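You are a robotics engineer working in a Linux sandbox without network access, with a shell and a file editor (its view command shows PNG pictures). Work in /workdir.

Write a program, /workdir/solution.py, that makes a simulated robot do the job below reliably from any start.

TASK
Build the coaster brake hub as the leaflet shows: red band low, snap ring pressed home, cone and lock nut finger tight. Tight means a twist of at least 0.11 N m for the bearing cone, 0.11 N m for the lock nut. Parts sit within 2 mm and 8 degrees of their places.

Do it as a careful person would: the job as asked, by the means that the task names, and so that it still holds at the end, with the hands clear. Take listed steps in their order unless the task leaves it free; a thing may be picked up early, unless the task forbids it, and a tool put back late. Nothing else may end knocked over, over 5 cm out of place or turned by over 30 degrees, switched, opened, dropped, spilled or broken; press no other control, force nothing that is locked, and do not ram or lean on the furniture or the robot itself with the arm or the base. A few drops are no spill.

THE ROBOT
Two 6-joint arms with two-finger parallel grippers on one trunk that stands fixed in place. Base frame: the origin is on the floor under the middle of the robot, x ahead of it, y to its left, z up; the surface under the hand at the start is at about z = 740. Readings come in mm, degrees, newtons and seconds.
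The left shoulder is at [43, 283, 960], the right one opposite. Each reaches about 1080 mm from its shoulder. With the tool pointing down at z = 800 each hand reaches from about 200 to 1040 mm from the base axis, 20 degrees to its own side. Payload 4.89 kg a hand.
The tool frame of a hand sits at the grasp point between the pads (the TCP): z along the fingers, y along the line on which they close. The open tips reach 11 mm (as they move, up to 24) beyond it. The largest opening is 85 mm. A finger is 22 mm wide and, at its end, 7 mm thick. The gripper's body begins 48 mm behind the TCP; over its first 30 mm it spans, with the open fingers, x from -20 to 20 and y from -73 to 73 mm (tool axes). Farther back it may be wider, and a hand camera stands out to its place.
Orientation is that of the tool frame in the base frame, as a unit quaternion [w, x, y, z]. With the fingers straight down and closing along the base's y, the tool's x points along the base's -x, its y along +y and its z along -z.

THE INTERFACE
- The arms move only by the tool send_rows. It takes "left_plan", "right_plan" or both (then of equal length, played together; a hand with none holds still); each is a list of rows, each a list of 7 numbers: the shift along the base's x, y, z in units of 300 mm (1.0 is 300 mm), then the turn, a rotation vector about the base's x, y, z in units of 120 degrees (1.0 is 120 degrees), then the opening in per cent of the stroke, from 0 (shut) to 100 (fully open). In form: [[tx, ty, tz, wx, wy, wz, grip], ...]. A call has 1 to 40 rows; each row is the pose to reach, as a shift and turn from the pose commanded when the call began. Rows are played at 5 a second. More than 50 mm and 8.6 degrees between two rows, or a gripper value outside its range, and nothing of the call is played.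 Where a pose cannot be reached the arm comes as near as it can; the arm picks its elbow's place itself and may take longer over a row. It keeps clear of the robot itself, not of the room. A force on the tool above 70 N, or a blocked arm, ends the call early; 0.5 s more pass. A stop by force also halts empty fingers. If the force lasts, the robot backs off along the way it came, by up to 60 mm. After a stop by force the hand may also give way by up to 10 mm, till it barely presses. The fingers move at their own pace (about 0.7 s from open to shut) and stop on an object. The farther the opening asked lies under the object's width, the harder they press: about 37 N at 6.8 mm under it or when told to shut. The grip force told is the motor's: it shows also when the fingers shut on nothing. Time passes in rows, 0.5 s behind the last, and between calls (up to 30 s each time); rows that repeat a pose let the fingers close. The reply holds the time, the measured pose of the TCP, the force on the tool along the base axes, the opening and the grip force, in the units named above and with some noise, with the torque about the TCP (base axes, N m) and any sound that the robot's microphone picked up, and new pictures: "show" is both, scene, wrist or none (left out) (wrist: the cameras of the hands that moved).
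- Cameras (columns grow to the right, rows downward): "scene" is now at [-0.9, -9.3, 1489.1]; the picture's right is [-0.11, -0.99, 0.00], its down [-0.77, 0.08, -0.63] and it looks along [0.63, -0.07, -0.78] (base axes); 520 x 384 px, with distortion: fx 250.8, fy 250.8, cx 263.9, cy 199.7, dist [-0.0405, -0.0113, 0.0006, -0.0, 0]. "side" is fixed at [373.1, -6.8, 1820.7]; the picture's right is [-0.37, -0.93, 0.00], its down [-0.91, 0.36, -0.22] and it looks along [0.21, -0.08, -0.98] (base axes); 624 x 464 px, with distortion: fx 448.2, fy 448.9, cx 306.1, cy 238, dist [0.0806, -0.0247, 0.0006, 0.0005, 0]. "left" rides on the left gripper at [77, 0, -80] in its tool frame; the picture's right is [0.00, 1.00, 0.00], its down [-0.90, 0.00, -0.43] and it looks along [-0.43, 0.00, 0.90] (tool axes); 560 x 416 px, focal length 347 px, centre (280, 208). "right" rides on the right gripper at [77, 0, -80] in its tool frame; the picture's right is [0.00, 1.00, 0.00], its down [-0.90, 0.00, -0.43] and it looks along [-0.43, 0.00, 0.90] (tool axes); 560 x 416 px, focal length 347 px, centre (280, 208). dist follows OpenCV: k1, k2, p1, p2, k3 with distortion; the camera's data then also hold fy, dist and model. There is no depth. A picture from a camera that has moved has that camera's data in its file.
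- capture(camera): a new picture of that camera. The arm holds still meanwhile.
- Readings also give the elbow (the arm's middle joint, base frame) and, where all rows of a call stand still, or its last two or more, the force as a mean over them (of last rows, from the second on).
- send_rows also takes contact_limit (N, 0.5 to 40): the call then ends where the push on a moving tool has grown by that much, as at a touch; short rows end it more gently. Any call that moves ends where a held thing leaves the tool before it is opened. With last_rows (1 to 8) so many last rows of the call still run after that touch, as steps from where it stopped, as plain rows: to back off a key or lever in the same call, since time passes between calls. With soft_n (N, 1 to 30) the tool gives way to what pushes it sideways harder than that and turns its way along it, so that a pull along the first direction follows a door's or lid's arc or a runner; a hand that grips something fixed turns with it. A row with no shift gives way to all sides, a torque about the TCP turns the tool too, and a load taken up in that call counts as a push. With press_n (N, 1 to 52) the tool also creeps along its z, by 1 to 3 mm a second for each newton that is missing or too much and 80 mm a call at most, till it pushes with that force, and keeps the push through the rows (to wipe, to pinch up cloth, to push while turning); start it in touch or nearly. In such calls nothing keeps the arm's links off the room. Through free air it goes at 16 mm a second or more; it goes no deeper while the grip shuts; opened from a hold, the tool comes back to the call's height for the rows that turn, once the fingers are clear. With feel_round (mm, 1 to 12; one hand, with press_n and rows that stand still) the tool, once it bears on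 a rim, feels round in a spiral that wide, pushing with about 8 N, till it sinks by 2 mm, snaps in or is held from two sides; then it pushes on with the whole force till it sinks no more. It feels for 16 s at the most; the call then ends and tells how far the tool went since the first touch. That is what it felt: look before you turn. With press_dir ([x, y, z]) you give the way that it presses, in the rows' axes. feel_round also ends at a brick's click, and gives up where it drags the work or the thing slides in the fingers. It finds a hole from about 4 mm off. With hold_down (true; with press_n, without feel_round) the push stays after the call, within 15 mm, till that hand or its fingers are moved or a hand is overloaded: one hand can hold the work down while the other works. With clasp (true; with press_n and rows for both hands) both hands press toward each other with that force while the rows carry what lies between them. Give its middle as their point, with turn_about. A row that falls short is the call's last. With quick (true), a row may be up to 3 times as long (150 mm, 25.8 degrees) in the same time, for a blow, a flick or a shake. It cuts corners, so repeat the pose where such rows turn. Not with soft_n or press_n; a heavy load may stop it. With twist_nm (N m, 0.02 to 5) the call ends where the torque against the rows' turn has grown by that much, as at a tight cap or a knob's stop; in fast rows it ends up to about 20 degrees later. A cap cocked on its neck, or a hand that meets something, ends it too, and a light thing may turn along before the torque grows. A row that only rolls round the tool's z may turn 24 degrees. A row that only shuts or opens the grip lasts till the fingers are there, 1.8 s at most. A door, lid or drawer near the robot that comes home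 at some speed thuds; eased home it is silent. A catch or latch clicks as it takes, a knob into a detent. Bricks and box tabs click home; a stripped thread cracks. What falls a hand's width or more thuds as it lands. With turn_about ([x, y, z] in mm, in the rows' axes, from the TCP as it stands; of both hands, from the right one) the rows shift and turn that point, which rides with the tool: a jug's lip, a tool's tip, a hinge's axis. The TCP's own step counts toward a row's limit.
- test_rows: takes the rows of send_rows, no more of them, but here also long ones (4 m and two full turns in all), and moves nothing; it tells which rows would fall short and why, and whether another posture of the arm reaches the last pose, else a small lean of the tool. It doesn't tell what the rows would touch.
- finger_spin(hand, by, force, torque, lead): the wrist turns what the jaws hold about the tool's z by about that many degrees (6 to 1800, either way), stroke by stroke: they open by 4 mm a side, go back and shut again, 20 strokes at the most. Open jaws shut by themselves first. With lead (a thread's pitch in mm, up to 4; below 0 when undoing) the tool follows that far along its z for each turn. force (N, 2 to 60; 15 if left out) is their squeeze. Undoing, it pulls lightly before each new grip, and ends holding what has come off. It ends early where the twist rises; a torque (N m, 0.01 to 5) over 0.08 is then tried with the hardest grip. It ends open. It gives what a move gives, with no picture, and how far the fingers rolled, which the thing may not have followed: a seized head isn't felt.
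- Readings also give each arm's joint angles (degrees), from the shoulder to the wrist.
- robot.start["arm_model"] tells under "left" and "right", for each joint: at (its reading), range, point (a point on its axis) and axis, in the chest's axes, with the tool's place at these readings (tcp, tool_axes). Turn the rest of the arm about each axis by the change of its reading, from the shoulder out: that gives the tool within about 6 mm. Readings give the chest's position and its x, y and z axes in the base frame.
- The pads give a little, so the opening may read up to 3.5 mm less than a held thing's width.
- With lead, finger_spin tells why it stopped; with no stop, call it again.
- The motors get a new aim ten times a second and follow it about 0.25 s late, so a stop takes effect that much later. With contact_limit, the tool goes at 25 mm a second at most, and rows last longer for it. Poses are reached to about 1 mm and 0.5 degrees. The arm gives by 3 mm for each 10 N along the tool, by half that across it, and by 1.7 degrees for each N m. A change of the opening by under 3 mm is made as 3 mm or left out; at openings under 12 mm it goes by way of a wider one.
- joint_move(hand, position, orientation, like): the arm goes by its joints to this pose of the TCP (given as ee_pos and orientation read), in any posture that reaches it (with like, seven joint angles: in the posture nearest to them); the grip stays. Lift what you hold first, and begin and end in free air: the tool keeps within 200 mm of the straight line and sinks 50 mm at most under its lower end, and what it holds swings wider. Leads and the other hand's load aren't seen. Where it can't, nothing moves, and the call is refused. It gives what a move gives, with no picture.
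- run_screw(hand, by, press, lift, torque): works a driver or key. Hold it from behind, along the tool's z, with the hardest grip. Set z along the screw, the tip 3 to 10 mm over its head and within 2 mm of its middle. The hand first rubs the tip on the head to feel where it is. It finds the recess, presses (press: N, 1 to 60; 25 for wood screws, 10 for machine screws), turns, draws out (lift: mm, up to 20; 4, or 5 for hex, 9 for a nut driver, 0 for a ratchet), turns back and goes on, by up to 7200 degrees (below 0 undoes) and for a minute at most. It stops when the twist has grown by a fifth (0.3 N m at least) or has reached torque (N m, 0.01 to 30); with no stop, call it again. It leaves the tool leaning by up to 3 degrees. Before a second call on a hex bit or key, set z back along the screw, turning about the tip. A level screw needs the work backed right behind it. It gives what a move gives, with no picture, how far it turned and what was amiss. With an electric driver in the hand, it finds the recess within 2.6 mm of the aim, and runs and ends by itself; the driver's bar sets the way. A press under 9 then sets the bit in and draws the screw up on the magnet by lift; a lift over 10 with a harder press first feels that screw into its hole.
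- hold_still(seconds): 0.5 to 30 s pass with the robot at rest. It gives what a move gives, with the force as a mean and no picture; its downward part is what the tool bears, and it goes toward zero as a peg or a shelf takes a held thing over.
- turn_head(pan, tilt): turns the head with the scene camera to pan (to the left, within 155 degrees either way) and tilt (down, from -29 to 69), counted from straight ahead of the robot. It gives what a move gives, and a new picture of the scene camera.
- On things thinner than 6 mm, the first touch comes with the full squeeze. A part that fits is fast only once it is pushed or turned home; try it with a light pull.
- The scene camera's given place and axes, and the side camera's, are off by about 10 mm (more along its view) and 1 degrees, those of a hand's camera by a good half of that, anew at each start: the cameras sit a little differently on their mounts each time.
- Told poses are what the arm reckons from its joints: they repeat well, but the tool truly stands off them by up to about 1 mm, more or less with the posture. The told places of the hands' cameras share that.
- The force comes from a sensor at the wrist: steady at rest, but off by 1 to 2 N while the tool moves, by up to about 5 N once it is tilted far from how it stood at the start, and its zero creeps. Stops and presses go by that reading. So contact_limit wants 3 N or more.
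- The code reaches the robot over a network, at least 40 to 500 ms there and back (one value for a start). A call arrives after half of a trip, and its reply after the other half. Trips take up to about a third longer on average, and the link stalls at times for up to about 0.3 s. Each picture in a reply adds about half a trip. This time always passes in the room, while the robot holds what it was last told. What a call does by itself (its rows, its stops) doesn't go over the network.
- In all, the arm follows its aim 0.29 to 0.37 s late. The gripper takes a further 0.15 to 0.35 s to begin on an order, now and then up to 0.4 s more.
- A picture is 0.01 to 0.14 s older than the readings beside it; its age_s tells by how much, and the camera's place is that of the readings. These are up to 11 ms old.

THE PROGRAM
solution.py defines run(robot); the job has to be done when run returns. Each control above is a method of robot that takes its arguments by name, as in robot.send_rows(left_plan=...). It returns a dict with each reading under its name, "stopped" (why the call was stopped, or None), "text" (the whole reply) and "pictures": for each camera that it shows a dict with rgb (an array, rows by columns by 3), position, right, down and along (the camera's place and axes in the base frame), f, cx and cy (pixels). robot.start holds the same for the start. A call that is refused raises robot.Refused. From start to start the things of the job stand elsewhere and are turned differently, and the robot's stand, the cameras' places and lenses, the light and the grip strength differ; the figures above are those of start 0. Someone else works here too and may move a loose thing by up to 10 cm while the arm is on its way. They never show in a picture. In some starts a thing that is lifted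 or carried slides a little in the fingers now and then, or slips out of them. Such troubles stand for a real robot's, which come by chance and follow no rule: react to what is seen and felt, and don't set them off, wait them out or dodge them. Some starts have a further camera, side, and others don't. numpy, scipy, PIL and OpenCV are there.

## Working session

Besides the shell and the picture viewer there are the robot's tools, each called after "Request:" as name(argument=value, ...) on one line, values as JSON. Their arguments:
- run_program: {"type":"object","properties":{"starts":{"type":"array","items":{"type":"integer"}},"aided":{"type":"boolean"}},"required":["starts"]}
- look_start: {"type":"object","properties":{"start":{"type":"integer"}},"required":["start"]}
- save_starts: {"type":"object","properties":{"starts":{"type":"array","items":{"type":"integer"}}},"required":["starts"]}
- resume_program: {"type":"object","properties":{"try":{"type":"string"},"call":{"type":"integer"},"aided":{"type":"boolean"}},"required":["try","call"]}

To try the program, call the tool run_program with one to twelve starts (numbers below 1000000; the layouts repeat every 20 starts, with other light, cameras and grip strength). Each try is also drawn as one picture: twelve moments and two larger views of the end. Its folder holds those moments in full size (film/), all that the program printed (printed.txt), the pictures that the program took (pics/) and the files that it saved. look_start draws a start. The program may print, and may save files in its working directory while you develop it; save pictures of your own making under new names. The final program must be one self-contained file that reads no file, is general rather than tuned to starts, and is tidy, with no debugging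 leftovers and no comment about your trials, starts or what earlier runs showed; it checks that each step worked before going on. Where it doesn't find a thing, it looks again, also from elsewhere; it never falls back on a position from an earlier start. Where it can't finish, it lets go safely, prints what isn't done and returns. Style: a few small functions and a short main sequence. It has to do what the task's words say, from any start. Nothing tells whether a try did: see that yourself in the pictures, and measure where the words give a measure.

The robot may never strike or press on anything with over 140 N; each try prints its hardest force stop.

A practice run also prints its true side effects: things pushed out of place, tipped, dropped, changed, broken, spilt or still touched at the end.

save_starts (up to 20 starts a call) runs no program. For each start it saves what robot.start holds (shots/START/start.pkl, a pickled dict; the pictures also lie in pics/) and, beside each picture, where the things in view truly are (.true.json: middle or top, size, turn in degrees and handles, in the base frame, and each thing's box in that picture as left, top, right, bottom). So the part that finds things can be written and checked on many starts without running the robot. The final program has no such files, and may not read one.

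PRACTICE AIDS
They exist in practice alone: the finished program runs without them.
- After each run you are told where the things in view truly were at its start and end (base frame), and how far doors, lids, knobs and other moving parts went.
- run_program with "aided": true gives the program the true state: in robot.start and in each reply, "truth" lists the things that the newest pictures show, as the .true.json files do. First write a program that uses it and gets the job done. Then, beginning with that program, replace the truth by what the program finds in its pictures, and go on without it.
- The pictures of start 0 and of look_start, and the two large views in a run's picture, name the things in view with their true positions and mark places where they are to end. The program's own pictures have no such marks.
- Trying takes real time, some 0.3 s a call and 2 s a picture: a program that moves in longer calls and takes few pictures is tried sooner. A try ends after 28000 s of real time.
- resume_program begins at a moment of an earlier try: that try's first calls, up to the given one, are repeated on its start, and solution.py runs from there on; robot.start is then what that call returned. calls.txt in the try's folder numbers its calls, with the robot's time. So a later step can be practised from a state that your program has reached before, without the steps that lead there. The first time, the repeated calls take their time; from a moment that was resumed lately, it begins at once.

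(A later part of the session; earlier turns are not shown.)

```bash
cd /workdir && cat src/c_arm.py src/f_plan.py; grep -h "grip " runs/0[45][0-9]_*/notes.txt | wc -l; grep -h -A6 "STEP [17] large ball" runs/047*/notes.txt runs/049*/notes.txt runs/055*/notes.txt | grep "grip " | awk '{print $3}' | sort -n | tr '\n' ' '
```

```text
# ---------------------------------------------------------------- the arms

DOWN = pose(axes=np.diag([-1.0, 1.0, -1.0]))
CAMERA = pose((77, 0, -80), np.array([[0, 1, 0], [-0.9025, 0, -0.4307], [-0.4307, 0, 0.9025]]).T)

# How far ahead the left arm's links have to stay of the trunk and of the other arm at rest: y, and the least x there.
ROBOT_FRONT = (-560, -380, -200, 200, 330), (570, 330, 220, 200, -500)


def hand_pose(at, yaw, pitch=0.0):
    """The fingers point down; a positive pitch lifts them toward the yaw's direction, the camera trailing."""
    return pose(at) @ turn(yaw * Z) @ turn(-pitch * Y) @ DOWN


def tip_reach(width):
    """How far the finger tips lie beyond the TCP."""
    return np.sqrt(57.15 ** 2 - (width / 2 - 5) ** 2) - 32.6


@functools.lru_cache(200)
def hand_balls(width):
    """Balls (x, y, z, radius) that fill the hand, in the tool frame."""
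    def fill(a, b, half, radius):
        line = np.linspace(a, b, int(np.hypot(*np.subtract(a, b)) / max(radius, 3)) + 2)
        return [(x, y, z, radius) for x in np.linspace(-half, half, int(2 * half / max(radius, 4.5)) + 1) for y, z in line]

    y, tip = width / 2, tip_reach(width)
    knuckle = (56 + 0.12 * width, -60 - 0.24 * width)
    finger = np.array(fill((y + 3.5, tip - 3.5), (y + 3.5, tip - 34), 7.5, 3.5) + fill((y + 0.5, tip - 0.5), (y + 6.5, tip - 0.5), 10, 0.5)
                      + fill((y + 9, tip - 10), (y + 9, tip - 36), 5, 4) + fill((y + 7.5, tip - 43), (y + 25, tip - 49), 9, 7)
                      + fill((y + 11, tip - 56), (13, -78), 13, 7) + fill((y + 25, tip - 50), knuckle, 11, 8)
                      + fill(knuckle, (30, -88), 9, 10))
    palm = fill((-20, -58), (20, -58), 11, 10) + fill((-30, -80), (30, -80), 0, 20)
    wrist = [(0, 0, z, 40) for z in range(-128, -280, -25)] + [(x, y, -105, 12) for x, y in polar(26, np.arange(0, 360, 30))]
    wrist += [(x, y, z, 12) for x, y in polar(43, np.arange(90, 271, 22.5)) for z in (-90, -110, -130)]
    camera = [(83, y, -97, 18) for y in (-4, 4)] + [(x, 0, -139 + x / 2, 8) for x in (45, 55, 65)]
    return np.r_[finger, finger * [1, -1, 1, 1], palm, wrist, camera]


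def clearance(points, radii, bodies, limit):
    """Per row of balls, their least gap to the table and the bodies, up to the limit."""
    bottom = points[..., 2] - radii
    gap = np.minimum(bottom.min(1) - TABLE, limit)
    for body in bodies:
        middle = body.middle
        row, ball = np.nonzero(bottom - middle[2] - abs(body.T[2, :3]) @ (body.shape.high - body.shape.middle) < gap[:, None])
        near = np.linalg.norm(points[row, ball] - middle, axis=1) - body.shape.radius - radii[ball] < gap[row]
        if near.any():
            np.minimum.at(gap, row[near], body.distance(points[row[near], ball[near]]) - radii[ball[near]])
    return gap


class Arm:
    def __init__(self, robot, side):
        self.robot, self.side, self.sign = robot, side, 1 if side == "left" else -1
        self.mount, self.bias, self.table_tint = np.zeros(6), np.zeros(3), None
        self.read(robot.start)
        self.aim, self.opening, self.astray = self.T, 85.0, False
        self.held, self.overhang, self.tried = None, 0.0, []
        self.heights = itertools.cycle((1045, 1020, 980))

    def call(self, control, **options):
        try:
            return getattr(self.robot, control)(**options)
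        except self.robot.Refused as refusal:
            raise Failed("%s was refused: %s" % (control, refusal))

    def read(self, reply):
        w, x, y, z = reply[self.side + "_orientation"]
        self.T = pose(self.bias + reply[self.side + "_ee_pos"], Rotation.from_quat([x, y, z, w]).as_matrix())
        self.force = np.array(reply.get(self.side + "_mean force", reply[self.side + "_contact_force"]))
        self.width = reply[self.side + "_width"]
        self.reply = reply
        return reply

    def posture(self, T):
        """For a stack of tool poses: the leeway to the arm's limits, the last joint's angle, and points along the links."""
        def dot(a, b):
            return np.sum(a * b, -1)

        base, tool = np.array([60, 420 * self.sign, 960]), T[:, :3, 2]
        wrist = T[:, :3, 3] - 242 * tool - base
        bearing = np.arctan2(wrist[:, 1], wrist[:, 0]) + self.sign * np.arcsin(134 / np.maximum(np.hypot(*wrist.T[:2]), 134))
        out = np.c_[np.cos(bearing), np.sin(bearing), 0 * bearing]
        across = np.cross(Z, out)
        link = unit(np.cross(tool, across))
        joint = wrist - 100 * link
        x, z = dot(joint, out), joint[:, 2]
        bend = np.arccos(np.clip((x * x + z * z - 425 ** 2 - 392 ** 2) / (2 * 425 * 392), -1, 1))
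        shoulder = np.arctan2(x, z) - np.arctan2(392 * np.sin(bend), 425 + 392 * np.cos(bend))
        nod = np.degrees(shoulder + bend + np.arctan2(link[:, 2], dot(link, out)))
        roll = np.degrees(np.arctan2(dot(np.cross(link, T[:, :3, 0]), tool), -dot(T[:, :3, 0], link)))
        elbow = 425 * (np.sin(shoulder)[:, None] * out + np.cos(shoulder)[:, None] * Z)
        inward = -self.sign * across
        forearm_end = joint - 127 * inward
        lines = ((elbow + 7 * inward, forearm_end, 9), (forearm_end - 20 * inward, joint, 4), (joint - 20 * link, wrist, 4))
        links = base + np.concatenate([np.linspace(a, b, n, axis=1) for a, b, n in lines], 1)
        camera = np.linalg.norm(links[:, :13] - (T[:, :3, :3] @ [83, 0, -97] + T[:, :3, 3])[:, None], axis=-1).min(1)
        ahead = (links[..., 0] - np.interp(self.sign * links[..., 1], *ROBOT_FRONT)).min(1)
        return np.minimum.reduce([np.degrees(bend) - 14, 155 - np.degrees(bend), 215 - nod, nod + 20, 68 - abs(angle(tool, across) - 90),
                                  168 - abs(roll), (camera - 90) / 2, ahead / 2]), roll, links

    def room(self, poses, bodies, width=None, held=None, limit=20.0):
        """The clearance of arm, hand and held part at each tool pose; far below zero where the arm cannot take it."""
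        T, hand = np.array(poses).reshape(-1, 4, 4), hand_balls(self.opening if width is None else width)
        if held is not None:
            hand = np.r_[hand, np.pad(apply(held.T, held.shape.points[::3]), ((0, 0), (0, 1)))]
        leeway, _, links = self.posture(T)
        fine = leeway > min(self.posture(self.aim[None])[0][0] - 2, 0)
        points = np.concatenate([hand[:, :3] @ T[fine, :3, :3].transpose(0, 2, 1) + T[fine, None, :3, 3], links[fine]], 1)
        gaps = np.full(len(T), -99.0)
        gaps[fine] = clearance(points, np.r_[hand[:, 3], np.full(links.shape[1], 50.0)], bodies, limit)
        return gaps

    def between(self, A, B, step=45.0, turn_step=8.0):
        """Poses from A (left out) to B, rolling the way that the last joint allows."""
        lean = [swing(-Z, T[:3, 2]) for T in (A, B)]
        yaw = [heading(-(inv(s) @ T)[:3, 0]) for s, T in zip(lean, (A, B))]
        roll = self.posture(np.array([A, B]))[1]
        spin = roll[1] - roll[0] + wrap(yaw[1] - yaw[0] - roll[1] + roll[0])
        lean = [rotvec(s) for s in lean]
        count = int(max(np.linalg.norm(B[:3, 3] - A[:3, 3]) / step, 1.15 * np.hypot(spin, np.linalg.norm(lean[1] - lean[0])) / turn_step)) + 1
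        return [pose(A[:3, 3] * (1 - s) + B[:3, 3] * s) @ turn(lean[0] * (1 - s) + lean[1] * s) @ hand_pose((0, 0, 0), yaw[0] + s * spin)
                for s in np.arange(1, count + 1) / count]

    def play(self, poses, **options):
        """Sends the poses as rows. Returns why the arm stopped early, or None."""
        for first in range(0, len(poses), 40):
            part = poses[first:first + 40]
            rows = [[*((T[:3, 3] - self.aim[:3, 3]) / 300).tolist(), *(rotvec(T @ inv(self.aim)) / 120).tolist(), self.opening / 0.85]
                    for T in part]
            reply = self.read(self.call("send_rows", **{self.side + "_plan": rows}, **options))
            self.aim = part[-1]
            if reply["stopped"] or "press_n" in options:
                self.aim, self.astray = self.T, True
            if reply["stopped"]:
                return reply["stopped"]
        return None

    def line(self, goal, step=45.0, rest=1, **options):
        return self.play(self.between(self.aim, goal, step) + [goal] * rest, **options)

    def go(self, goal, step=45.0):
        """A straight move through free air, corrected until the arm is there."""
        for _ in range(3):
            self.check(self.line(goal, step, rest=2))
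            if self.arrived():
                return
        raise Failed("the %s arm does not reach its goal" % self.side)

    def check(self, stopped):
        if stopped:
            raise Failed("the %s arm was stopped: %s" % (self.side, stopped))

    def arrived(self):
        """After a free move: brings the reckoned aim in line with the readings."""
        shift, spin = self.T[:3, 3] - self.aim[:3, 3], rotvec(self.T @ inv(self.aim))
        there = np.linalg.norm(shift) < (0.7 if self.astray else 1.6) and np.linalg.norm(spin) < (0.25 if self.astray else 0.5)
        if not there:
            self.aim = self.T
        self.astray = False
        return there

    def clear(self, A, B, bodies, need):
        """Whether the straight way from A to B keeps the gap that need asks for at each of its poses."""
        path = np.array(self.between(A, B, 12, 6))
        smooth = np.abs(np.diff(self.posture(path)[1])).max(initial=0) < 40
        return smooth and (self.room(path, bodies, held=self.held) >= need(path[:, :3, 3])).all()

    def route(self, goal, bodies):
        """Waypoints of a clear way to the goal, or None."""
        def ways_out(T, gap):
            """Waypoints from T up to the height: straight, or first back along the tool, toward open ground, or righting the tool."""
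            inward = (np.array([520, 170 * self.sign, 0]) - T[:3, 3]) * [1, 1, 0]
            for back, pull, righted in ((0, 0, 0), (50, 0, 0), (0, 0.3, 0), (50, 0.6, 0), (50, 0.3, 1)):
                first = shifted(T, -back * T[:3, 2])
                top = turn(righted * rotvec(swing(T[:3, 2], -Z)), first[:3, 3]) @ first
                way = [T, first, shifted(top, pull * inward + max(height - first[2, 3], 0) * Z)]
                if all(self.clear(A, B, bodies, lambda at: gap) for A, B in zip(way, way[1:])):
                    yield [T] + [B for A, B in zip(way, way[1:]) if np.linalg.norm(A - B) > 1]

        def need(at):
            return np.minimum.reduce([np.minimum(gap + 0.15 * np.linalg.norm(at - T[:3, 3], axis=1), 14) for T, gap in ends])

        ends = [(T, min(0.75 * gap - 0.7, 12)) for T, gap in zip((self.aim, goal), self.room([self.aim, goal], bodies, held=self.held))]
        if ends[1][1] < -0.7:
            return None
        for height in (850, 890, 920, 945, 970, 1000, 1050, 1100):
            for out, back in itertools.product(*(itertools.islice(ways_out(*end), 2 + 3 * (height > 990)) for end in ends)):
                if self.clear(out[-1], back[-1], bodies, need):
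                    return out[1:] + back[::-1]
        return None

    def travel(self, goal, bodies):
        stops = self.route(goal, bodies)
        if stops is None:
            raise Failed("the %s arm finds no clear way" % self.side)
        self.check(self.play([T for A, B in zip([self.aim] + stops, stops) for T in self.between(A, B) + [B]] + [goal]))
        if not self.arrived():
            self.go(goal)

    def settle(self, goal):
        """Brings the tool closer over the goal than a plain move does."""
        for near_enough in (0.35, 0.45, 0.5, 0.55, 0.6, 0.7, 0.8):
            miss = (self.T - goal)[:3, 3] * [1, 1, 0]
            if np.linalg.norm(miss) < near_enough:
                break
            self.check(self.line(shifted(self.aim, -0.6 * miss)))
        note('   settle', near_enough, (self.T - goal)[:3, 3])  #dev

    def sink(self, height, step=4.0, push=8):
        """Goes straight down to the height, or till it touches. Returns how far above that height it is."""
        stopped = self.line(shifted(self.aim, (height - self.T[2, 3]) * Z), step, contact_limit=push)
        if stopped and "left the tool" in stopped:
            self.check(stopped)
        note('   sink', (stopped or '')[30:60], '%.1f' % (self.T[2, 3] - height), self.force)  #dev
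        return self.T[2, 3] - height

    def wiggle(self, centre):
        """Slides about on the rim that the tool or its load bears on, until that sinks in or is held from all sides.
        Returns whether it has sunk."""
        rim, free = self.T[2, 3], self.force[:2]
        for radius, count in ((0.9, 6), (1.8, 10), (2.7, 12)):
            blocked = 0
            for way in np.arange(count) * 360 / count:
                self.check(self.line(pose((*(centre[:2, 3] + polar(radius, way)), rim - 1.8), centre[:3, :3]), rest=2))
                note('     wiggle', radius, way, (self.T - centre)[:2, 3], '%.1f' % (self.T[2, 3] - rim), self.force)  #dev
                if self.T[2, 3] < rim - 0.8:
                    return True
                blocked += np.linalg.norm(self.force[:2] - free) > 5
            if blocked > count / 2:
                break
        return False

    def rise(self, by, step=12.0):
        """Goes straight up with empty fingers."""
        goal = shifted(self.aim, by * Z)
        if self.line(goal, step):
            self.go(goal, step)

    def grip(self, opening):
        self.opening = float(np.clip(opening, 0, 85))
        self.play([self.aim] * 3)

    def spin(self, **options):
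        reply = self.read(self.call("finger_spin", hand=self.side, **options))
        self.aim, self.opening, self.astray = self.T, self.width, True
        return reply

    def holds(self):
        """Whether the fingers still bear on the part that they took."""
        return self.held is not None and self.width > self.opening + 3

    def photo(self):
        return View(self.call("capture", camera=self.side)["pictures"][self.side], self)



# ---------------------------------------------------------------- grasps

PITCHES = np.array([14, 28, 42, 52, 64, 77, 90, 135])

# A tool pose in a part's frame; the width between the pads, and the widest that the part is above them; how far the pads
# are from the part's middle, along its axis.
Grasp = collections.namedtuple("Grasp", "T width span lever pitch merit")
# How an arm is to carry a part: the grasp, the part's pose in the tool frame, and its poses at the start and the goal.
Way = collections.namedtuple("Way", "arm grasp held start goal")


@functools.lru_cache(None)
def grasps(kind):
    """The grasps in which only the pads meet the part, the firmest first."""
    found, shape, sides = [], SHAPES[kind], (0,) if kind == "hub sprocket" else (0, 4, -4, 7.5, -7.5)
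    for (rank, grip), pitch, side in itertools.product(enumerate(GRIPS[kind]), np.r_[0, PITCHES, -PITCHES], sides):
        width, low, high, x, frame = grip
        tip, hand, points = tip_reach(width), hand_balls(width + 3), apply(inv(frame), shape.points)
        span = 2 * points[points[:, 2] > high + 0.1, 1].max(initial=width / 2)
        for z, yaw in itertools.product({high - 1.5, (low + high) / 2 if high - low > 7 else high - 1.5}, (0, 180) if kind == "brake shoe" else (0,)):
            firmest = 0
            for depth in (1.5, 2.5, 3.5, 5, 7, 10, 14):
                T = hand_pose((x, 0, z), yaw, pitch) @ pose((side, 0, depth - tip))
                line = apply(inv(T), np.linspace((x, 0, low), (x, 0, high), 40))
                margin = np.minimum(11 - abs(line[:, 0]), tip - line[:, 2])
                covered = np.mean(margin > 0.8) * (high - low)
                firm = min(covered / min(high - low, 12), 1) + min(margin.max(), 4.5) / 4.5
                enough = covered > 1.9 and margin.max() > min(high - low, 3.4) - 0.9 and firm > firmest + 0.03
                if enough and (shape.distance(apply(frame @ T, hand[:, :3])) - hand[:, 3]).min() > 0.7:
                    merit = firm - abs(pitch) / 45 - 0.3 * (pitch > 0) - 0.005 * depth - 0.01 * abs(side) - 0.4 * rank
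                    found.append(Grasp(frame @ T, width, span, abs(apply(frame, (x, 0, z))[2] - shape.middle[2]), pitch, merit))
                    firmest = firm
    return sorted(found, key=lambda grasp: -grasp.merit)


def rate(arm, poses, bodies, width, span, enough):
    """Up to 2 for tool poses with enough room, for the fingers to open and on the way up, and with an easy posture.
    Less for those that have not worked, and far below zero for impossible ones."""
    skew = abs(poses[:, 2, 1])
    room = np.where((skew < min(skew.min() + 0.03, 0.45)) & (poses[:, 2, 2] < -0.15), float(enough), 0)
    for height, opening in ((0, span + 2 * enough), (0.6, width), (15, span + 2 * enough), (45, span + 2 * enough)):
        fine = room > 0.3
        if not fine.any():
            return np.full(len(poses), -99.0)
        room[fine] = np.minimum(room[fine], arm.room(pose(height * Z) @ poses[fine], bodies, opening, limit=enough))
    leeway, roll, _ = arm.posture(poses)
    leeway = np.minimum(leeway, arm.posture(pose(70 * Z) @ poses)[0])
    ease = np.interp(leeway, (-10, 10, 30), (-1.5, 0.67, 1)) - abs(roll) / 500 - np.maximum(-arm.sign * poses[:, 1, 3], 0) / 800
    for T in arm.tried:
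        ease -= 1.2 * ((np.linalg.norm((poses - T)[:, :3, 3], axis=1) < 30) & (np.linalg.norm(rotvec(poses @ inv(T)), axis=1) < 18))
    level = np.maximum(angle(poses[:, :3, 2], -Z) - 48, 0) / 15
    return np.where(room > 0.3, room / enough + ease - level - 8 * skew, -99)


def unspun(part):
    """The part's pose; a round part that is tilted is turned about its axis so that its y axis lies level."""
    return part.T @ turn(heading(part.T[2, :2]) * Z) if part.kind not in SPINS and abs(part.T[2, 2]) < 0.999 else part.T


def plan(arms, part, goals, bodies, steepest=180):
    """The best way to carry the part to one of the goals, or None."""
    spins = np.array([turn(a * Z) for a in SPINS.get(part.kind, np.arange(0, 360, 15))])
    start, best, top = unspun(part), None, -50
    for grasp in [grasp for grasp in grasps(part.kind) if abs(grasp.pitch) < steepest]:
        if grasp.merit + 4 < top + 0.15:
            break
        droop = (start[2, 2] < 0.7) * max(grasp.lever - 20, 0) / 10
        for arm in arms:
            at_start = grasp.merit - droop + rate(arm, start @ spins @ grasp.T, bodies, grasp.width, grasp.span, 4.5)
            for k in np.argsort(-at_start)[:2]:
                if at_start[k] + 2 > top:
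                    merit = at_start[k] + rate(arm, np.array(goals) @ spins[k] @ grasp.T, bodies, grasp.width, grasp.span, 1.5)
                    if merit.max() > top:
                        top, best = merit.max(), Way(arm, grasp, inv(spins[k] @ grasp.T), start, goals[merit.argmax()])
    return best


def way_out(arm, bodies):
    """The level shift after which the held part rises without brushing anything."""
    points, best, top = apply(arm.aim @ arm.held.T, arm.held.shape.points), 0 * X, -9
    for length, way in [(0, 0), *itertools.product((4, 8, 14, 22), range(0, 360, 30))]:
        shift = np.r_[polar(length, way), 0]
        path = np.array([s * shift + 2.5 * Z for s in (0, 0.3, 0.6, 1)] + [shift + height * Z for height in range(6, 43, 4)])
        gaps = clearance(points + path[:, None], np.zeros(len(points)), bodies, 4)
        merit = gaps[4:].min() - length / 15
        if merit > top and gaps[:4].min() > min(gaps[0], 1) - 0.3 and (
                not length or arm.room([shifted(arm.aim, by) for by in path], bodies, arm.width).min() > 0.5):
            best, top = shift, merit
    return best


def shifts_into_open(part, bodies):
    """The level shifts of a part that nothing is in the way of, those first that leave it with the most even ground around it."""
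    points, found = apply(part.T, part.shape.points[::2]) + 2 * Z, []
    around = part.middle + np.array([(*polar(part.shape.radius + more, a), 0) for more in (0, 10, 20, 35) for a in range(0, 360, 20)])
    for length, way in itertools.product((25, 45, 65), range(0, 360, 20)):
        shift = np.r_[polar(length, way), 0]
        gaps = clearance(points + np.linspace(0, 1, 12)[:, None, None] * shift, np.zeros(len(points)), bodies, 1)
        if gaps.min() > gaps[0] - 0.6:
            probes = ground(around + shift, bodies)
            even = probes[:, 2] == ground(part.middle + shift, bodies)[2]
            free = [clearance(probes[:, None] + height * Z, np.zeros(1), bodies, 3) > 2 for height in (4, 15, 32)]
            step = ground(part.middle + shift, bodies)[2] != ground(points, bodies)[points[:, 2].argmin(), 2]
            found.append((np.mean(even & np.all(free, 0)) - length / 600 - 0.5 * step, shift))
    return [shift for _, shift in sorted(found, key=lambda item: -item[0])]


def plan_drag(arms, part, bodies):
    """An arm, a tool pose with the shut finger tips on top of the part, and a shift that draws it into the open; or None."""
    points = apply(part.T, part.shape.points)
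    tops = points[points[:, 2] > points[:, 2].max() - 0.8]
    tops = [top for top in (tops.mean(0), *tops[::len(tops) // 8 + 1]) if part.distance(top[None])[0] < 3]
    tools = np.array([hand_pose(top, yaw, pitch) @ pose((-9 * np.sign(pitch), 0, -tip_reach(0)))
                      for top in tops for yaw in range(0, 360, 30) for pitch in (0, -28, 28)])
    off = (tools[:, :3, 3] + tip_reach(0) * tools[:, :3, 2] - part.middle) * [1, 1, 0]
    for shift in shifts_into_open(part, bodies):
        aside = np.linalg.norm(np.cross(off, unit(shift)), axis=1) / 15 + angle(tools[:, :3, 2], -Z) / 40
        merits = np.array([np.min([rate(arm, pose(s * shift) @ tools, bodies, 0, 0, 3) for s in np.linspace(0, 1, 5)], 0) - aside for arm in arms])
        if merits.max() > -50:
            return arms[merits.max(1).argmax()], tools[merits.max(0).argmax()], shift
    return None
517
32.5 39.5 39.5 39.5 39.5 39.6 39.6 39.6 39.6 39.6 39.6 39.6 39.6 39.6 39.6 39.7 39.7 39.9 39.9 40.0 40.0 40.0 40.0 40.0 40.0 40.0 40.0 40.0 40.0 40.0 40.0 40.0 40.0 40.0 40.0 40.0 40.0 40.0 40.0 40.0 40.0 40.0 40.1 40.1 40.2 40.2 
```

```bash
cd /workdir && grep -n '"large ball ring": \[Grip' src_043/b_kit.py src_047/b_kit.py src/b_kit.py; for r in runs/047* runs/049* runs/055*; do grep -h -A16 "STEP 7 large ball" $r/notes.txt | grep "grip \|sink\|wiggle" | awk '/grip/{g=$0} END{print g}' ; done | cut -c1-100
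```

```text
src_043/b_kit.py:57:    "large ball ring": [Grip(40, 2, 5.4)],
src_047/b_kit.py:58:    "large ball ring": [Grip(40, 2, 5.4)],
src/b_kit.py:58:    "large ball ring": [Grip(40, 2.6, 6)],
[423]   grip 40.0 [-0.16 -0.05 -0.15] [-0.57  0.46  0.4 ]
[310]   grip 40.1 [-0.34  0.03  0.05] [0.9  0.68 0.9 ]
[289]   grip 39.5 [0.49 0.14 0.25] [ 0.62 -0.21  0.52]
[389]   grip 40.0 [ 0.04 -0.37 -0.35] [0.02 0.35 1.13]
[428]   grip 40.0 [0.6  0.15 0.16] [-0.5   0.3   0.44]
[437]   grip 39.6 [ 0.13 -0.19 -0.35] [-0.01 -0.69  0.62]
[322]   grip 40.0 [ 0.25 -0.15 -0.15] [-0.24 -0.42  1.14]

[328]   grip 40.2 [-0.04  0.24 -0.45] [ 0.24 -0.54 -0.4 ]
[331]   grip 40.0 [-0.38  0.46 -0.55] [0.4  0.28 0.18]
[434]   grip 40.0 [ 0.17  0.55 -0.35] [-0.37  0.13  1.14]

[406]   grip 40.0 [-0.02  0.14 -0.25] [ 1.84 -0.33  0.63]
[465]   grip 40.0 [ 0.89 -0.4  -0.65] [-0.18 -0.54 -0.23]
[366]   grip 39.5 [ 0.49 -0.1  -0.15] [-1.04  0.72 -0.51]
[307]   grip 40.0 [-0.07  0.01 -0.15] [ 0.58  0.55 -0.14]
[313]   grip 39.6 [-0.33 -0.09 -0.05] [-0.11 -0.01 -0.14]
[379]   grip 39.7 [-0.57 -0.29 -0.75] [0.09 0.35 0.02]
[396]   grip 40.0 [ 0.46 -0.42 -0.05] [ 0.51 -0.69 -0.72]
[342]   grip 39.9 [-0.7   0.27 -0.15] [ 0.72  1.25 -0.22]
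[376]   grip 40.1 [ 0.42 -0.03 -0.15] [-0.18  0.87 -0.2 ]
[336]   grip 39.7 [-0.34  0.6   0.15] [-0.9  -0.13  0.22]
```

```bash
cd /workdir && cat src/a_geometry.py src/d_vision.py
```

```text
"""Builds the coaster brake hub of the leaflet. Lengths are in mm, angles in degrees, poses are 4 x 4 matrices."""
import collections
import copy
import functools
import itertools

import cv2
import numpy as np
from scipy.optimize import least_squares
from scipy.spatial.transform import Rotation

TABLE = 740.0
X, Y, Z = np.eye(3)


class Failed(Exception):
    """A step did not work."""


# ---------------------------------------------------------------- geometry

def unit(v):
    return v / (np.linalg.norm(v, axis=-1, keepdims=True) + 1e-12)


def pose(at=(0, 0, 0), axes=np.eye(3)):
    T = np.eye(4)
    T[:3, :3], T[:3, 3] = axes, at
    return T


def turn(rotvec, about=(0, 0, 0)):
    R = Rotation.from_rotvec(np.array(rotvec, float), degrees=True).as_matrix()
    return pose(np.asarray(about) - R @ about, R)


def rotvec(T):
    return Rotation.from_matrix(T[..., :3, :3]).as_rotvec(degrees=True)


def inv(T):
    return pose(-T[:3, :3].T @ T[:3, 3], T[:3, :3].T)


def apply(T, points):
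    return np.asarray(points, float) @ T[:3, :3].T + T[:3, 3]


def shifted(T, by):
    return pose(T[:3, 3] + by, T[:3, :3])


def angle(a, b):
    return np.degrees(np.arccos(np.clip(np.sum(unit(a) * unit(b), -1), -1, 1)))


def swing(a, b):
    """The smallest turn that takes direction a to direction b."""
    axis = np.cross(a, b)
    return turn(unit(axis if axis.any() else np.cross(a, [0.6, 0.8, 0.1])) * angle(a, b))


def heading(v):
    return np.degrees(np.arctan2(v[1], v[0]))


def wrap(degrees, period=360):
    return (degrees + period / 2) % period - period / 2


def polar(radius, degrees):
    a = np.radians(degrees)
    return np.stack([radius * np.cos(a), radius * np.sin(a)], -1)


def circle(radius, at=(0, 0)):
    return polar(radius, np.arange(0, 360, 6.0)) + at


def rectangle(x0, x1, y0, y1):
    return np.array([[x0, y0], [x1, y0], [x1, y1], [x0, y1]], float)


class Layer:
    """An outline (anticlockwise, or a radius) with an optional hole, drawn up from z0 to z1."""

    def __init__(self, z0, z1, outline, hole=None):
        self.z0, self.z1 = z0, z1
        self.loops = [circle(o) if np.isscalar(o) else np.array(o, float) for o in (outline, hole) if o is not None]
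        self.loops[1:] = [loop[::-1] for loop in self.loops[1:]]
        self.low, high = self.loops[0].min(0) - 2, self.loops[0].max(0) + 2
        self.cell = max(0.15, (high - self.low).max() / 500)
        mask = np.zeros(np.ceil((high - self.low) / self.cell).astype(int)[::-1] + 1, np.uint8)
        cv2.fillPoly(mask, [np.int32((loop - self.low) / self.cell * 16) for loop in self.loops], 1, shift=4)
        outside, inside = (cv2.distanceTransform(m, cv2.DIST_L2, cv2.DIST_MASK_PRECISE) for m in (1 - mask, mask))
        self.field = (outside - np.maximum(inside - 1, 0)) * self.cell

    def distance(self, p):
        u, v = (p[..., 0] - self.low[0]) / self.cell, (p[..., 1] - self.low[1]) / self.cell
        i, j = np.clip(u, 0, self.field.shape[1] - 1), np.clip(v, 0, self.field.shape[0] - 1)
        flat = self.field[(j + 0.5).astype(int), (i + 0.5).astype(int)]
        beyond = np.hypot(u - i, v - j) * self.cell
        flat = np.where(beyond > 0, np.hypot(beyond + 2, np.maximum(flat - 2, 0)), flat)
        tall = np.maximum(self.z0 - p[..., 2], p[..., 2] - self.z1)
        return np.hypot(np.maximum(flat, 0), np.maximum(tall, 0)) + np.minimum(np.maximum(flat, tall), 0)


class Shape:
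    """A solid made of layers, with sample points along its creases and along painted loops (outline, height)."""

    def __init__(self, *layers, spacing=2.0, painted=()):
        self.layers, self.spacing = [Layer(*layer) for layer in layers], spacing
        points, tangents = ([self.along(loop, z)[k] for loop, z in painted] for k in (0, 1))
        for layer in self.layers:
            for loop, z in itertools.product(layer.loops, (layer.z0, layer.z1)):
                p, t = self.along(loop, z)
                out = np.cross(t, Z)
                solid = sum(self.distance(p + 0.45 * (a * out + b * Z)) < 0 for a in (-1, 1) for b in (-1, 1))
                points.append(p[solid % 2 == 1])
                tangents.append(t[solid % 2 == 1])
        self.points, self.tangents = np.concatenate(points), np.concatenate(tangents)
        self.low, self.high = self.points.min(0), self.points.max(0)
        self.middle = (self.low + self.high) / 2
        self.radius = np.linalg.norm(self.points - self.middle, axis=1).max()

    def along(self, loop, z):
        closed = np.c_[np.r_[loop, loop[:1]], np.full(len(loop) + 1, z)]
        steps = np.diff(closed, axis=0)
        ends = np.r_[0, np.cumsum(np.linalg.norm(steps, axis=1))]
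        count = max(20, int(ends[-1] / self.spacing))
        s = (np.arange(count) + 0.5) * ends[-1] / count
        k, t = np.searchsorted(ends, s) - 1, unit(steps)
        return closed[k] + t[k] * (s - ends[k])[:, None], t[k]

    def distance(self, p):
        return np.minimum.reduce([layer.distance(p) for layer in self.layers])

    def edges(self, eye):
        """Points and tangents of the creases, and of the walls' outlines as seen from the eye."""
        points, tangents = [self.points], [self.tangents]
        for layer in self.layers:
            count = max(1, int((layer.z1 - layer.z0) / self.spacing))
            heights = layer.z0 + (np.arange(count) + 0.5) * (layer.z1 - layer.z0) / count
            for loop in layer.loops:
                step, to_eye = np.roll(loop, -1, 0) - loop, eye[:2] - loop
                facing = step[:, 1] * to_eye[:, 0] > step[:, 0] * to_eye[:, 1]
                for corner in loop[facing != np.roll(facing, 1)]:
                    points.append(np.c_[np.tile(corner, (count, 1)), heights])
                    tangents.append(np.tile(Z, (count, 1)))
        return np.concatenate(points), np.concatenate(tangents)


class Body:
    """A shape at a pose."""

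    def __init__(self, kind, T, shape=None):
        self.kind, self.T, self.shape = kind, T, shape or SHAPES[kind]

    @property
    def middle(self):
        return apply(self.T, self.shape.middle)

    @property
    def lowest(self):
        return apply(self.T, self.shape.points)[:, 2].min()

    def reverse(self):
        """Swaps top and foot."""
        self.T = self.T @ turn(180 * X, self.shape.middle)

    def distance(self, points):
        return self.shape.distance(apply(inv(self.T), points))

    def hides(self, points, eye):
        """Which of the points this body hides from the eye."""
        start = apply(inv(self.T), points)
        ray = apply(inv(self.T), eye) - start
        length = np.linalg.norm(ray, axis=1)
        ray = ray / length[:, None] + 1e-9
        a, b = (self.shape.low - start) / ray, (self.shape.high - start) / ray
        first, last = np.maximum(np.minimum(a, b).max(1), 0.6), np.minimum(np.maximum(a, b).min(1), length)
        hit = last > first
        if hit.any():
            t = first[hit, None] + (last - first)[hit, None] * np.linspace(0, 1, 32) ** 1.3
            hit[hit] = self.shape.distance(start[hit, None] + ray[hit, None] * t[..., None]).min(1) < -0.25
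        return hit

    def paint(self, mask, project, above=-1e9):
        """Fills in the body's silhouette, leaving out the layers that end below the given height of its own."""
        for layer in self.shape.layers:
            if layer.z1 > above:
                faces = [[np.int32(np.clip(project(apply(self.T, np.c_[loop, np.full(len(loop), z)])), -3e3, 3e3) * 16)
                          for loop in layer.loops] for z in (layer.z0, layer.z1)]
                for face in faces:
                    cv2.fillPoly(mask, face, 1, shift=4)
                for a, b in zip(*faces):
                    for quad in np.stack([a, np.roll(a, 1, 0), np.roll(b, 1, 0), b], 1):
                        cv2.fillConvexPoly(mask, quad, 1, shift=4)
        return mask

# ---------------------------------------------------------------- pictures

FINGER = Shape((-37.5, 0, rectangle(-11.5, 11.5, -0.3, 7.5)), (-44, -6, rectangle(-9, 9, 6, 13.5)), (-80, -37, rectangle(-17, 17, 0, 36)))

# The bright flanks of the open fingers, drawn in the tool's y and z.
FLANKS = Shape(spacing=1, painted=[(rectangle(y, y + 5.2, -26.4, 7.8), 10.9) for y in (44.2, -49.4)])


class View:
    """A hand camera's picture, placed by the arm's present estimate of the camera's mount."""

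    def __init__(self, picture, arm):
        self.rgb, self.arm, self.focal = np.ascontiguousarray(picture["rgb"]), arm, picture["f"]
        self.centre = np.array([picture["cx"], picture["cy"]]) - 0.5
        self.smooth = cv2.GaussianBlur(np.float32(self.rgb), (0, 0), 0.7)
        axes = Rotation.from_matrix(np.array([picture["right"], picture["down"], picture["along"]]).T).as_matrix()
        self.told = pose(arm.bias + picture["position"], axes)
        self.tool = self.told @ inv(CAMERA)
        self.fingers = [Body("finger", self.tool @ turn(a * Z) @ pose((0, arm.width / 2, tip_reach(arm.width))), FINGER) for a in (0, 180)]
        self.place(arm.mount)

    def place(self, mount):
        self.T = self.told @ pose(mount[:3]) @ turn(mount[3:])
        self.eye = self.T[:3, 3]

    def project(self, points):
        p = (points - self.eye) @ self.T[:3, :3]
        return p[..., :2] / np.maximum(p[..., 2:], 1) * self.focal + self.centre

    def rays(self, pixels):
        flat = (pixels - self.centre) / self.focal
        return unit(flat @ self.T[:3, :2].T + self.T[:3, 2])

    def inside(self, pixels, margin=2):
        return ((pixels > margin) & (pixels < np.array(self.rgb.shape[1::-1]) - 1 - margin)).all(-1)

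    def tints(self):
        red, green, blue = np.moveaxis(np.log(self.smooth + 4), -1, 0)
        return np.stack([red - green, blue - green, green], -1)

    def materials(self):
        """Per material, how likely each pixel shows it."""
        tints = self.tints() - self.arm.table_tint
        odds = {name: sum((1 + np.sum(((tints - np.float32(mid)) / np.float32(spread)) ** 2, -1) / 6) ** -4.5 / np.float32(np.prod(spread))
                          for mid, spread in modes) for name, modes in COLOURS.items()}
        total = sum(odds.values())
        return {name: value / total for name, value in odds.items()}

    def open_to_view(self, bodies):
        """1 for the pixels that show neither the fingers nor one of the bodies; boards and base plate count as ground."""
        mask = np.zeros(self.rgb.shape[:2], np.uint8)
        for body in (*self.fingers, *bodies):
            depth = (body.middle - self.eye) @ self.T[:3, 2]
            if body.kind not in SEATS and depth > 20 and self.inside(self.project(body.middle), -1.5 * self.focal * body.shape.radius / depth):
                body.paint(mask, self.project, 6.5 if body.kind == "fixture" else -1e9)
        return np.float32(1 - cv2.dilate(mask, np.ones((3, 3))))


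def ray_gaps(a, b, pixels_a, pixels_b):
    """By how many pixels matched rays of two views miss each other, and how far off they meet."""
    u, v, base = a.rays(pixels_a), b.rays(pixels_b), b.eye - a.eye
    normal = np.cross(u, v)
    size = np.linalg.norm(normal, axis=1) + 1e-9
    depths = np.array([np.sum(np.cross(base, w) * normal, 1) / size ** 2 for w in (v, u)])
    return normal @ base / size * a.focal / np.hypot(*depths), depths


def match_features(views):
    sift, matcher, found = cv2.SIFT_create(1500, contrastThreshold=0.006, enable_precise_upscale=True), cv2.BFMatcher(), []
    for view in views:
        mask = np.full(view.rgb.shape[:2], 255, np.uint8)
        mask[245:, :185] = mask[245:, 375:] = 0
        keys, codes = sift.detectAndCompute(cv2.cvtColor(view.rgb, cv2.COLOR_RGB2GRAY), mask)
        found.append((view, np.array([key.pt for key in keys]), codes))
    pairs = []
    for (a, at_a, codes_a), (b, at_b, codes_b) in itertools.combinations([f for f in found if len(f[1]) > 2], 2):
        good = [(m.queryIdx, m.trainIdx) for m, n in matcher.knnMatch(codes_a, codes_b, k=2) if m.distance < 0.72 * n.distance]
        if len(good) > 8:
            u, v = at_a[[i for i, _ in good]], at_b[[j for _, j in good]]
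            gaps, depths = ray_gaps(a, b, u, v)
            height = a.eye[2] + a.rays(u)[:, 2] * depths[0]
            keep = np.flatnonzero((abs(gaps) < 30) & (depths.min(0) > 90) & (depths.max(0) < 900) & (height > TABLE - 60))
            keep = keep[np.argsort(u[keep, 0])][::len(keep) // 120 + 1]
            if len(keep) > 6:
                pairs.append((a, b, u[keep], v[keep]))
    return pairs


def table_tint(views):
    """The commonest greenish tint in the pictures."""
    tints = np.concatenate([view.tints()[:240:4, ::4].reshape(-1, 3) for view in views])
    tints = tints[(tints[:, :2] < -0.02).all(1)]
    middle = np.median(tints, 0)
    for reach in (0.1, 0.06, 0.04):
        middle = np.median(tints[np.linalg.norm((tints - middle)[:, :2], axis=1) < reach], 0)
    return middle


def calibrate(arm, views):
    """Finds how the camera truly sits on the hand, from what its pictures have in common and from the open fingers in them."""
    def misses(mount):
        for view in views:
            view.place(mount)
        return np.concatenate([ray_gaps(*pair)[0] for pair in pairs])

    def anchored(spin):
        return np.r_[apply(inv(CAMERA) @ frame, FLANKS.middle) - apply(turn(spin), seen), spin]

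    pairs, still, frame = match_features(views), copy.copy(views[0]), pose(axes=np.array([Y, Z, X]).T)
    if len(pairs) < 6:
        raise Failed("the %s camera sees too little to be calibrated" % arm.side)
    for scale in (4, 1.2, 0.4):
        arm.mount = least_squares(misses, arm.mount, loss="cauchy", f_scale=scale, x_scale=[1, 1, 1, 0.15, 0.15, 0.15]).x
    still.smooth, still.fingers = np.mean([view.smooth for view in views], 0), []
    for _ in range(2):
        still.place(arm.mount)
        flanks = [Body("flanks", still.tool @ pose(at) @ frame, FLANKS) for at in (0 * X, X * 2, -X * 2, Z * 2, -Z * 2)]
        best = max(flanks, key=lambda body: fit(body, [still], freedom([4, 4, 4], [0, 0, 0])))
        seen = apply(inv(still.T), best.middle)
        arm.mount = anchored(least_squares(lambda spin: misses(anchored(spin)), arm.mount[3:], loss="cauchy", f_scale=0.4).x)
    arm.table_tint = table_tint(views)
    return np.median(abs(misses(arm.mount)))


def sample(image, pixels):
    flat = np.float32(pixels).reshape(-1, pixels.shape[-2], 2)
    return cv2.remap(image, flat, None, cv2.INTER_LINEAR, borderMode=cv2.BORDER_REPLICATE).reshape(pixels.shape[:-1] + image.shape[2:])


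def seen_edges(body, view, others=()):
    """The points and tangents, in the body's own frame, of the edges that the view shows."""
    points, tangents = body.shape.edges(apply(inv(body.T), view.eye))
    world = apply(body.T, points)
    keep = view.inside(view.project(world), 4) & (world[:, 2] > TABLE - 3)
    for cover in (body, *view.fingers, *others):
        keep[keep] = ~cover.hides(world[keep], view.eye)
    return points[keep], tangents[keep]


def edge_offsets(view, points, tangents, reach):
    """For edge points: the picture's normal, how far along it a contrast lies (pixels), and how strong that is."""
    at = view.project(points)
    along = unit(view.project(points + 0.2 * tangents) - at)
    normal = along[:, ::-1] * [1, -1]
    steps = np.arange(-reach - 1, reach + 1.01, 0.5)
    line = at[:, None] + steps[:, None] * normal[:, None]
    colours = sum(sample(view.smooth, line + k * along[:, None]) for k in (-1.2, 0, 1.2)) / 3
    slope = np.linalg.norm(colours[:, 2:] - colours[:, :-2], axis=-1) / (colours.mean((1, 2))[:, None] + 30)
    left, mid, right = slope[:, :-2], slope[:, 1:-1], slope[:, 2:]
    merit = np.sqrt(mid) * ((mid >= left) & (mid > right)) * np.exp(-0.5 * (steps[2:-2] / reach) ** 2)
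    best = np.arange(len(at)), merit.argmax(1)
    fine = 0.25 * (left[best] - right[best]) / np.minimum(left[best] - 2 * mid[best] + right[best], -1e-6)
    return normal, steps[2:-2][best[1]] + np.clip(fine, -0.5, 0.5), np.clip((mid[best] * (merit[best] > 0) - 0.04) / 0.12, 0, 1)


def freedom(shift, spin, axes=np.eye(3)):
    """The motions that a fit may make: the spread of shifts along, and of turns about, the axes."""
    moves = np.zeros((6, 6))
    moves[:3, :3], moves[3:, 3:] = axes * shift, axes * spin
    return moves


def fit(body, views, moves, others=(), reaches=(8, 5, 3, 2, 1.5)):
    """Moves the body until its edges lie on those in the pictures. Returns the share of them that do."""
    start, pivot, x, share = body.T, body.middle, np.zeros(6), 0.0
    for reach in reaches:
        edges = [(view, *seen_edges(body, view, others)) for view in views]
        edges = [edge for edge in edges if len(edge[1])]
        if not edges:
            return 0.0
        for _ in range(3):
            rows = []
            for view, points, tangents in edges:
                points = apply(body.T, points)
                normal, offset, strength = edge_offsets(view, points, tangents @ body.T[:3, :3].T, reach)
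                local = (points - view.eye) @ view.T[:3, :3]
                pull = np.c_[normal, -np.sum(normal * local[:, :2], 1) / local[:, 2]] @ view.T[:3, :3].T * (view.focal / local[:, 2:])
                rows.append(np.c_[pull, np.radians(np.cross(points - body.middle, pull)), offset, strength])
            rows = np.concatenate(rows)
            J, offset, strength, step = rows[:, :6] @ moves, rows[:, 6], rows[:, 7], np.zeros(6)
            for _ in range(4):
                weight = 0.5 * strength / (1 + ((offset - J @ step) / (0.35 * reach)) ** 2) ** 2 * 1.5 / reach
                step = np.linalg.solve(J.T * weight @ J + np.eye(6), J.T @ (weight * offset) - x)
            x = x + step
            body.T = pose((moves @ x)[:3]) @ turn((moves @ x)[3:], pivot) @ start
            share = np.mean(strength * np.exp(-0.5 * ((offset - J @ step) / 0.8) ** 2))
    return share
```

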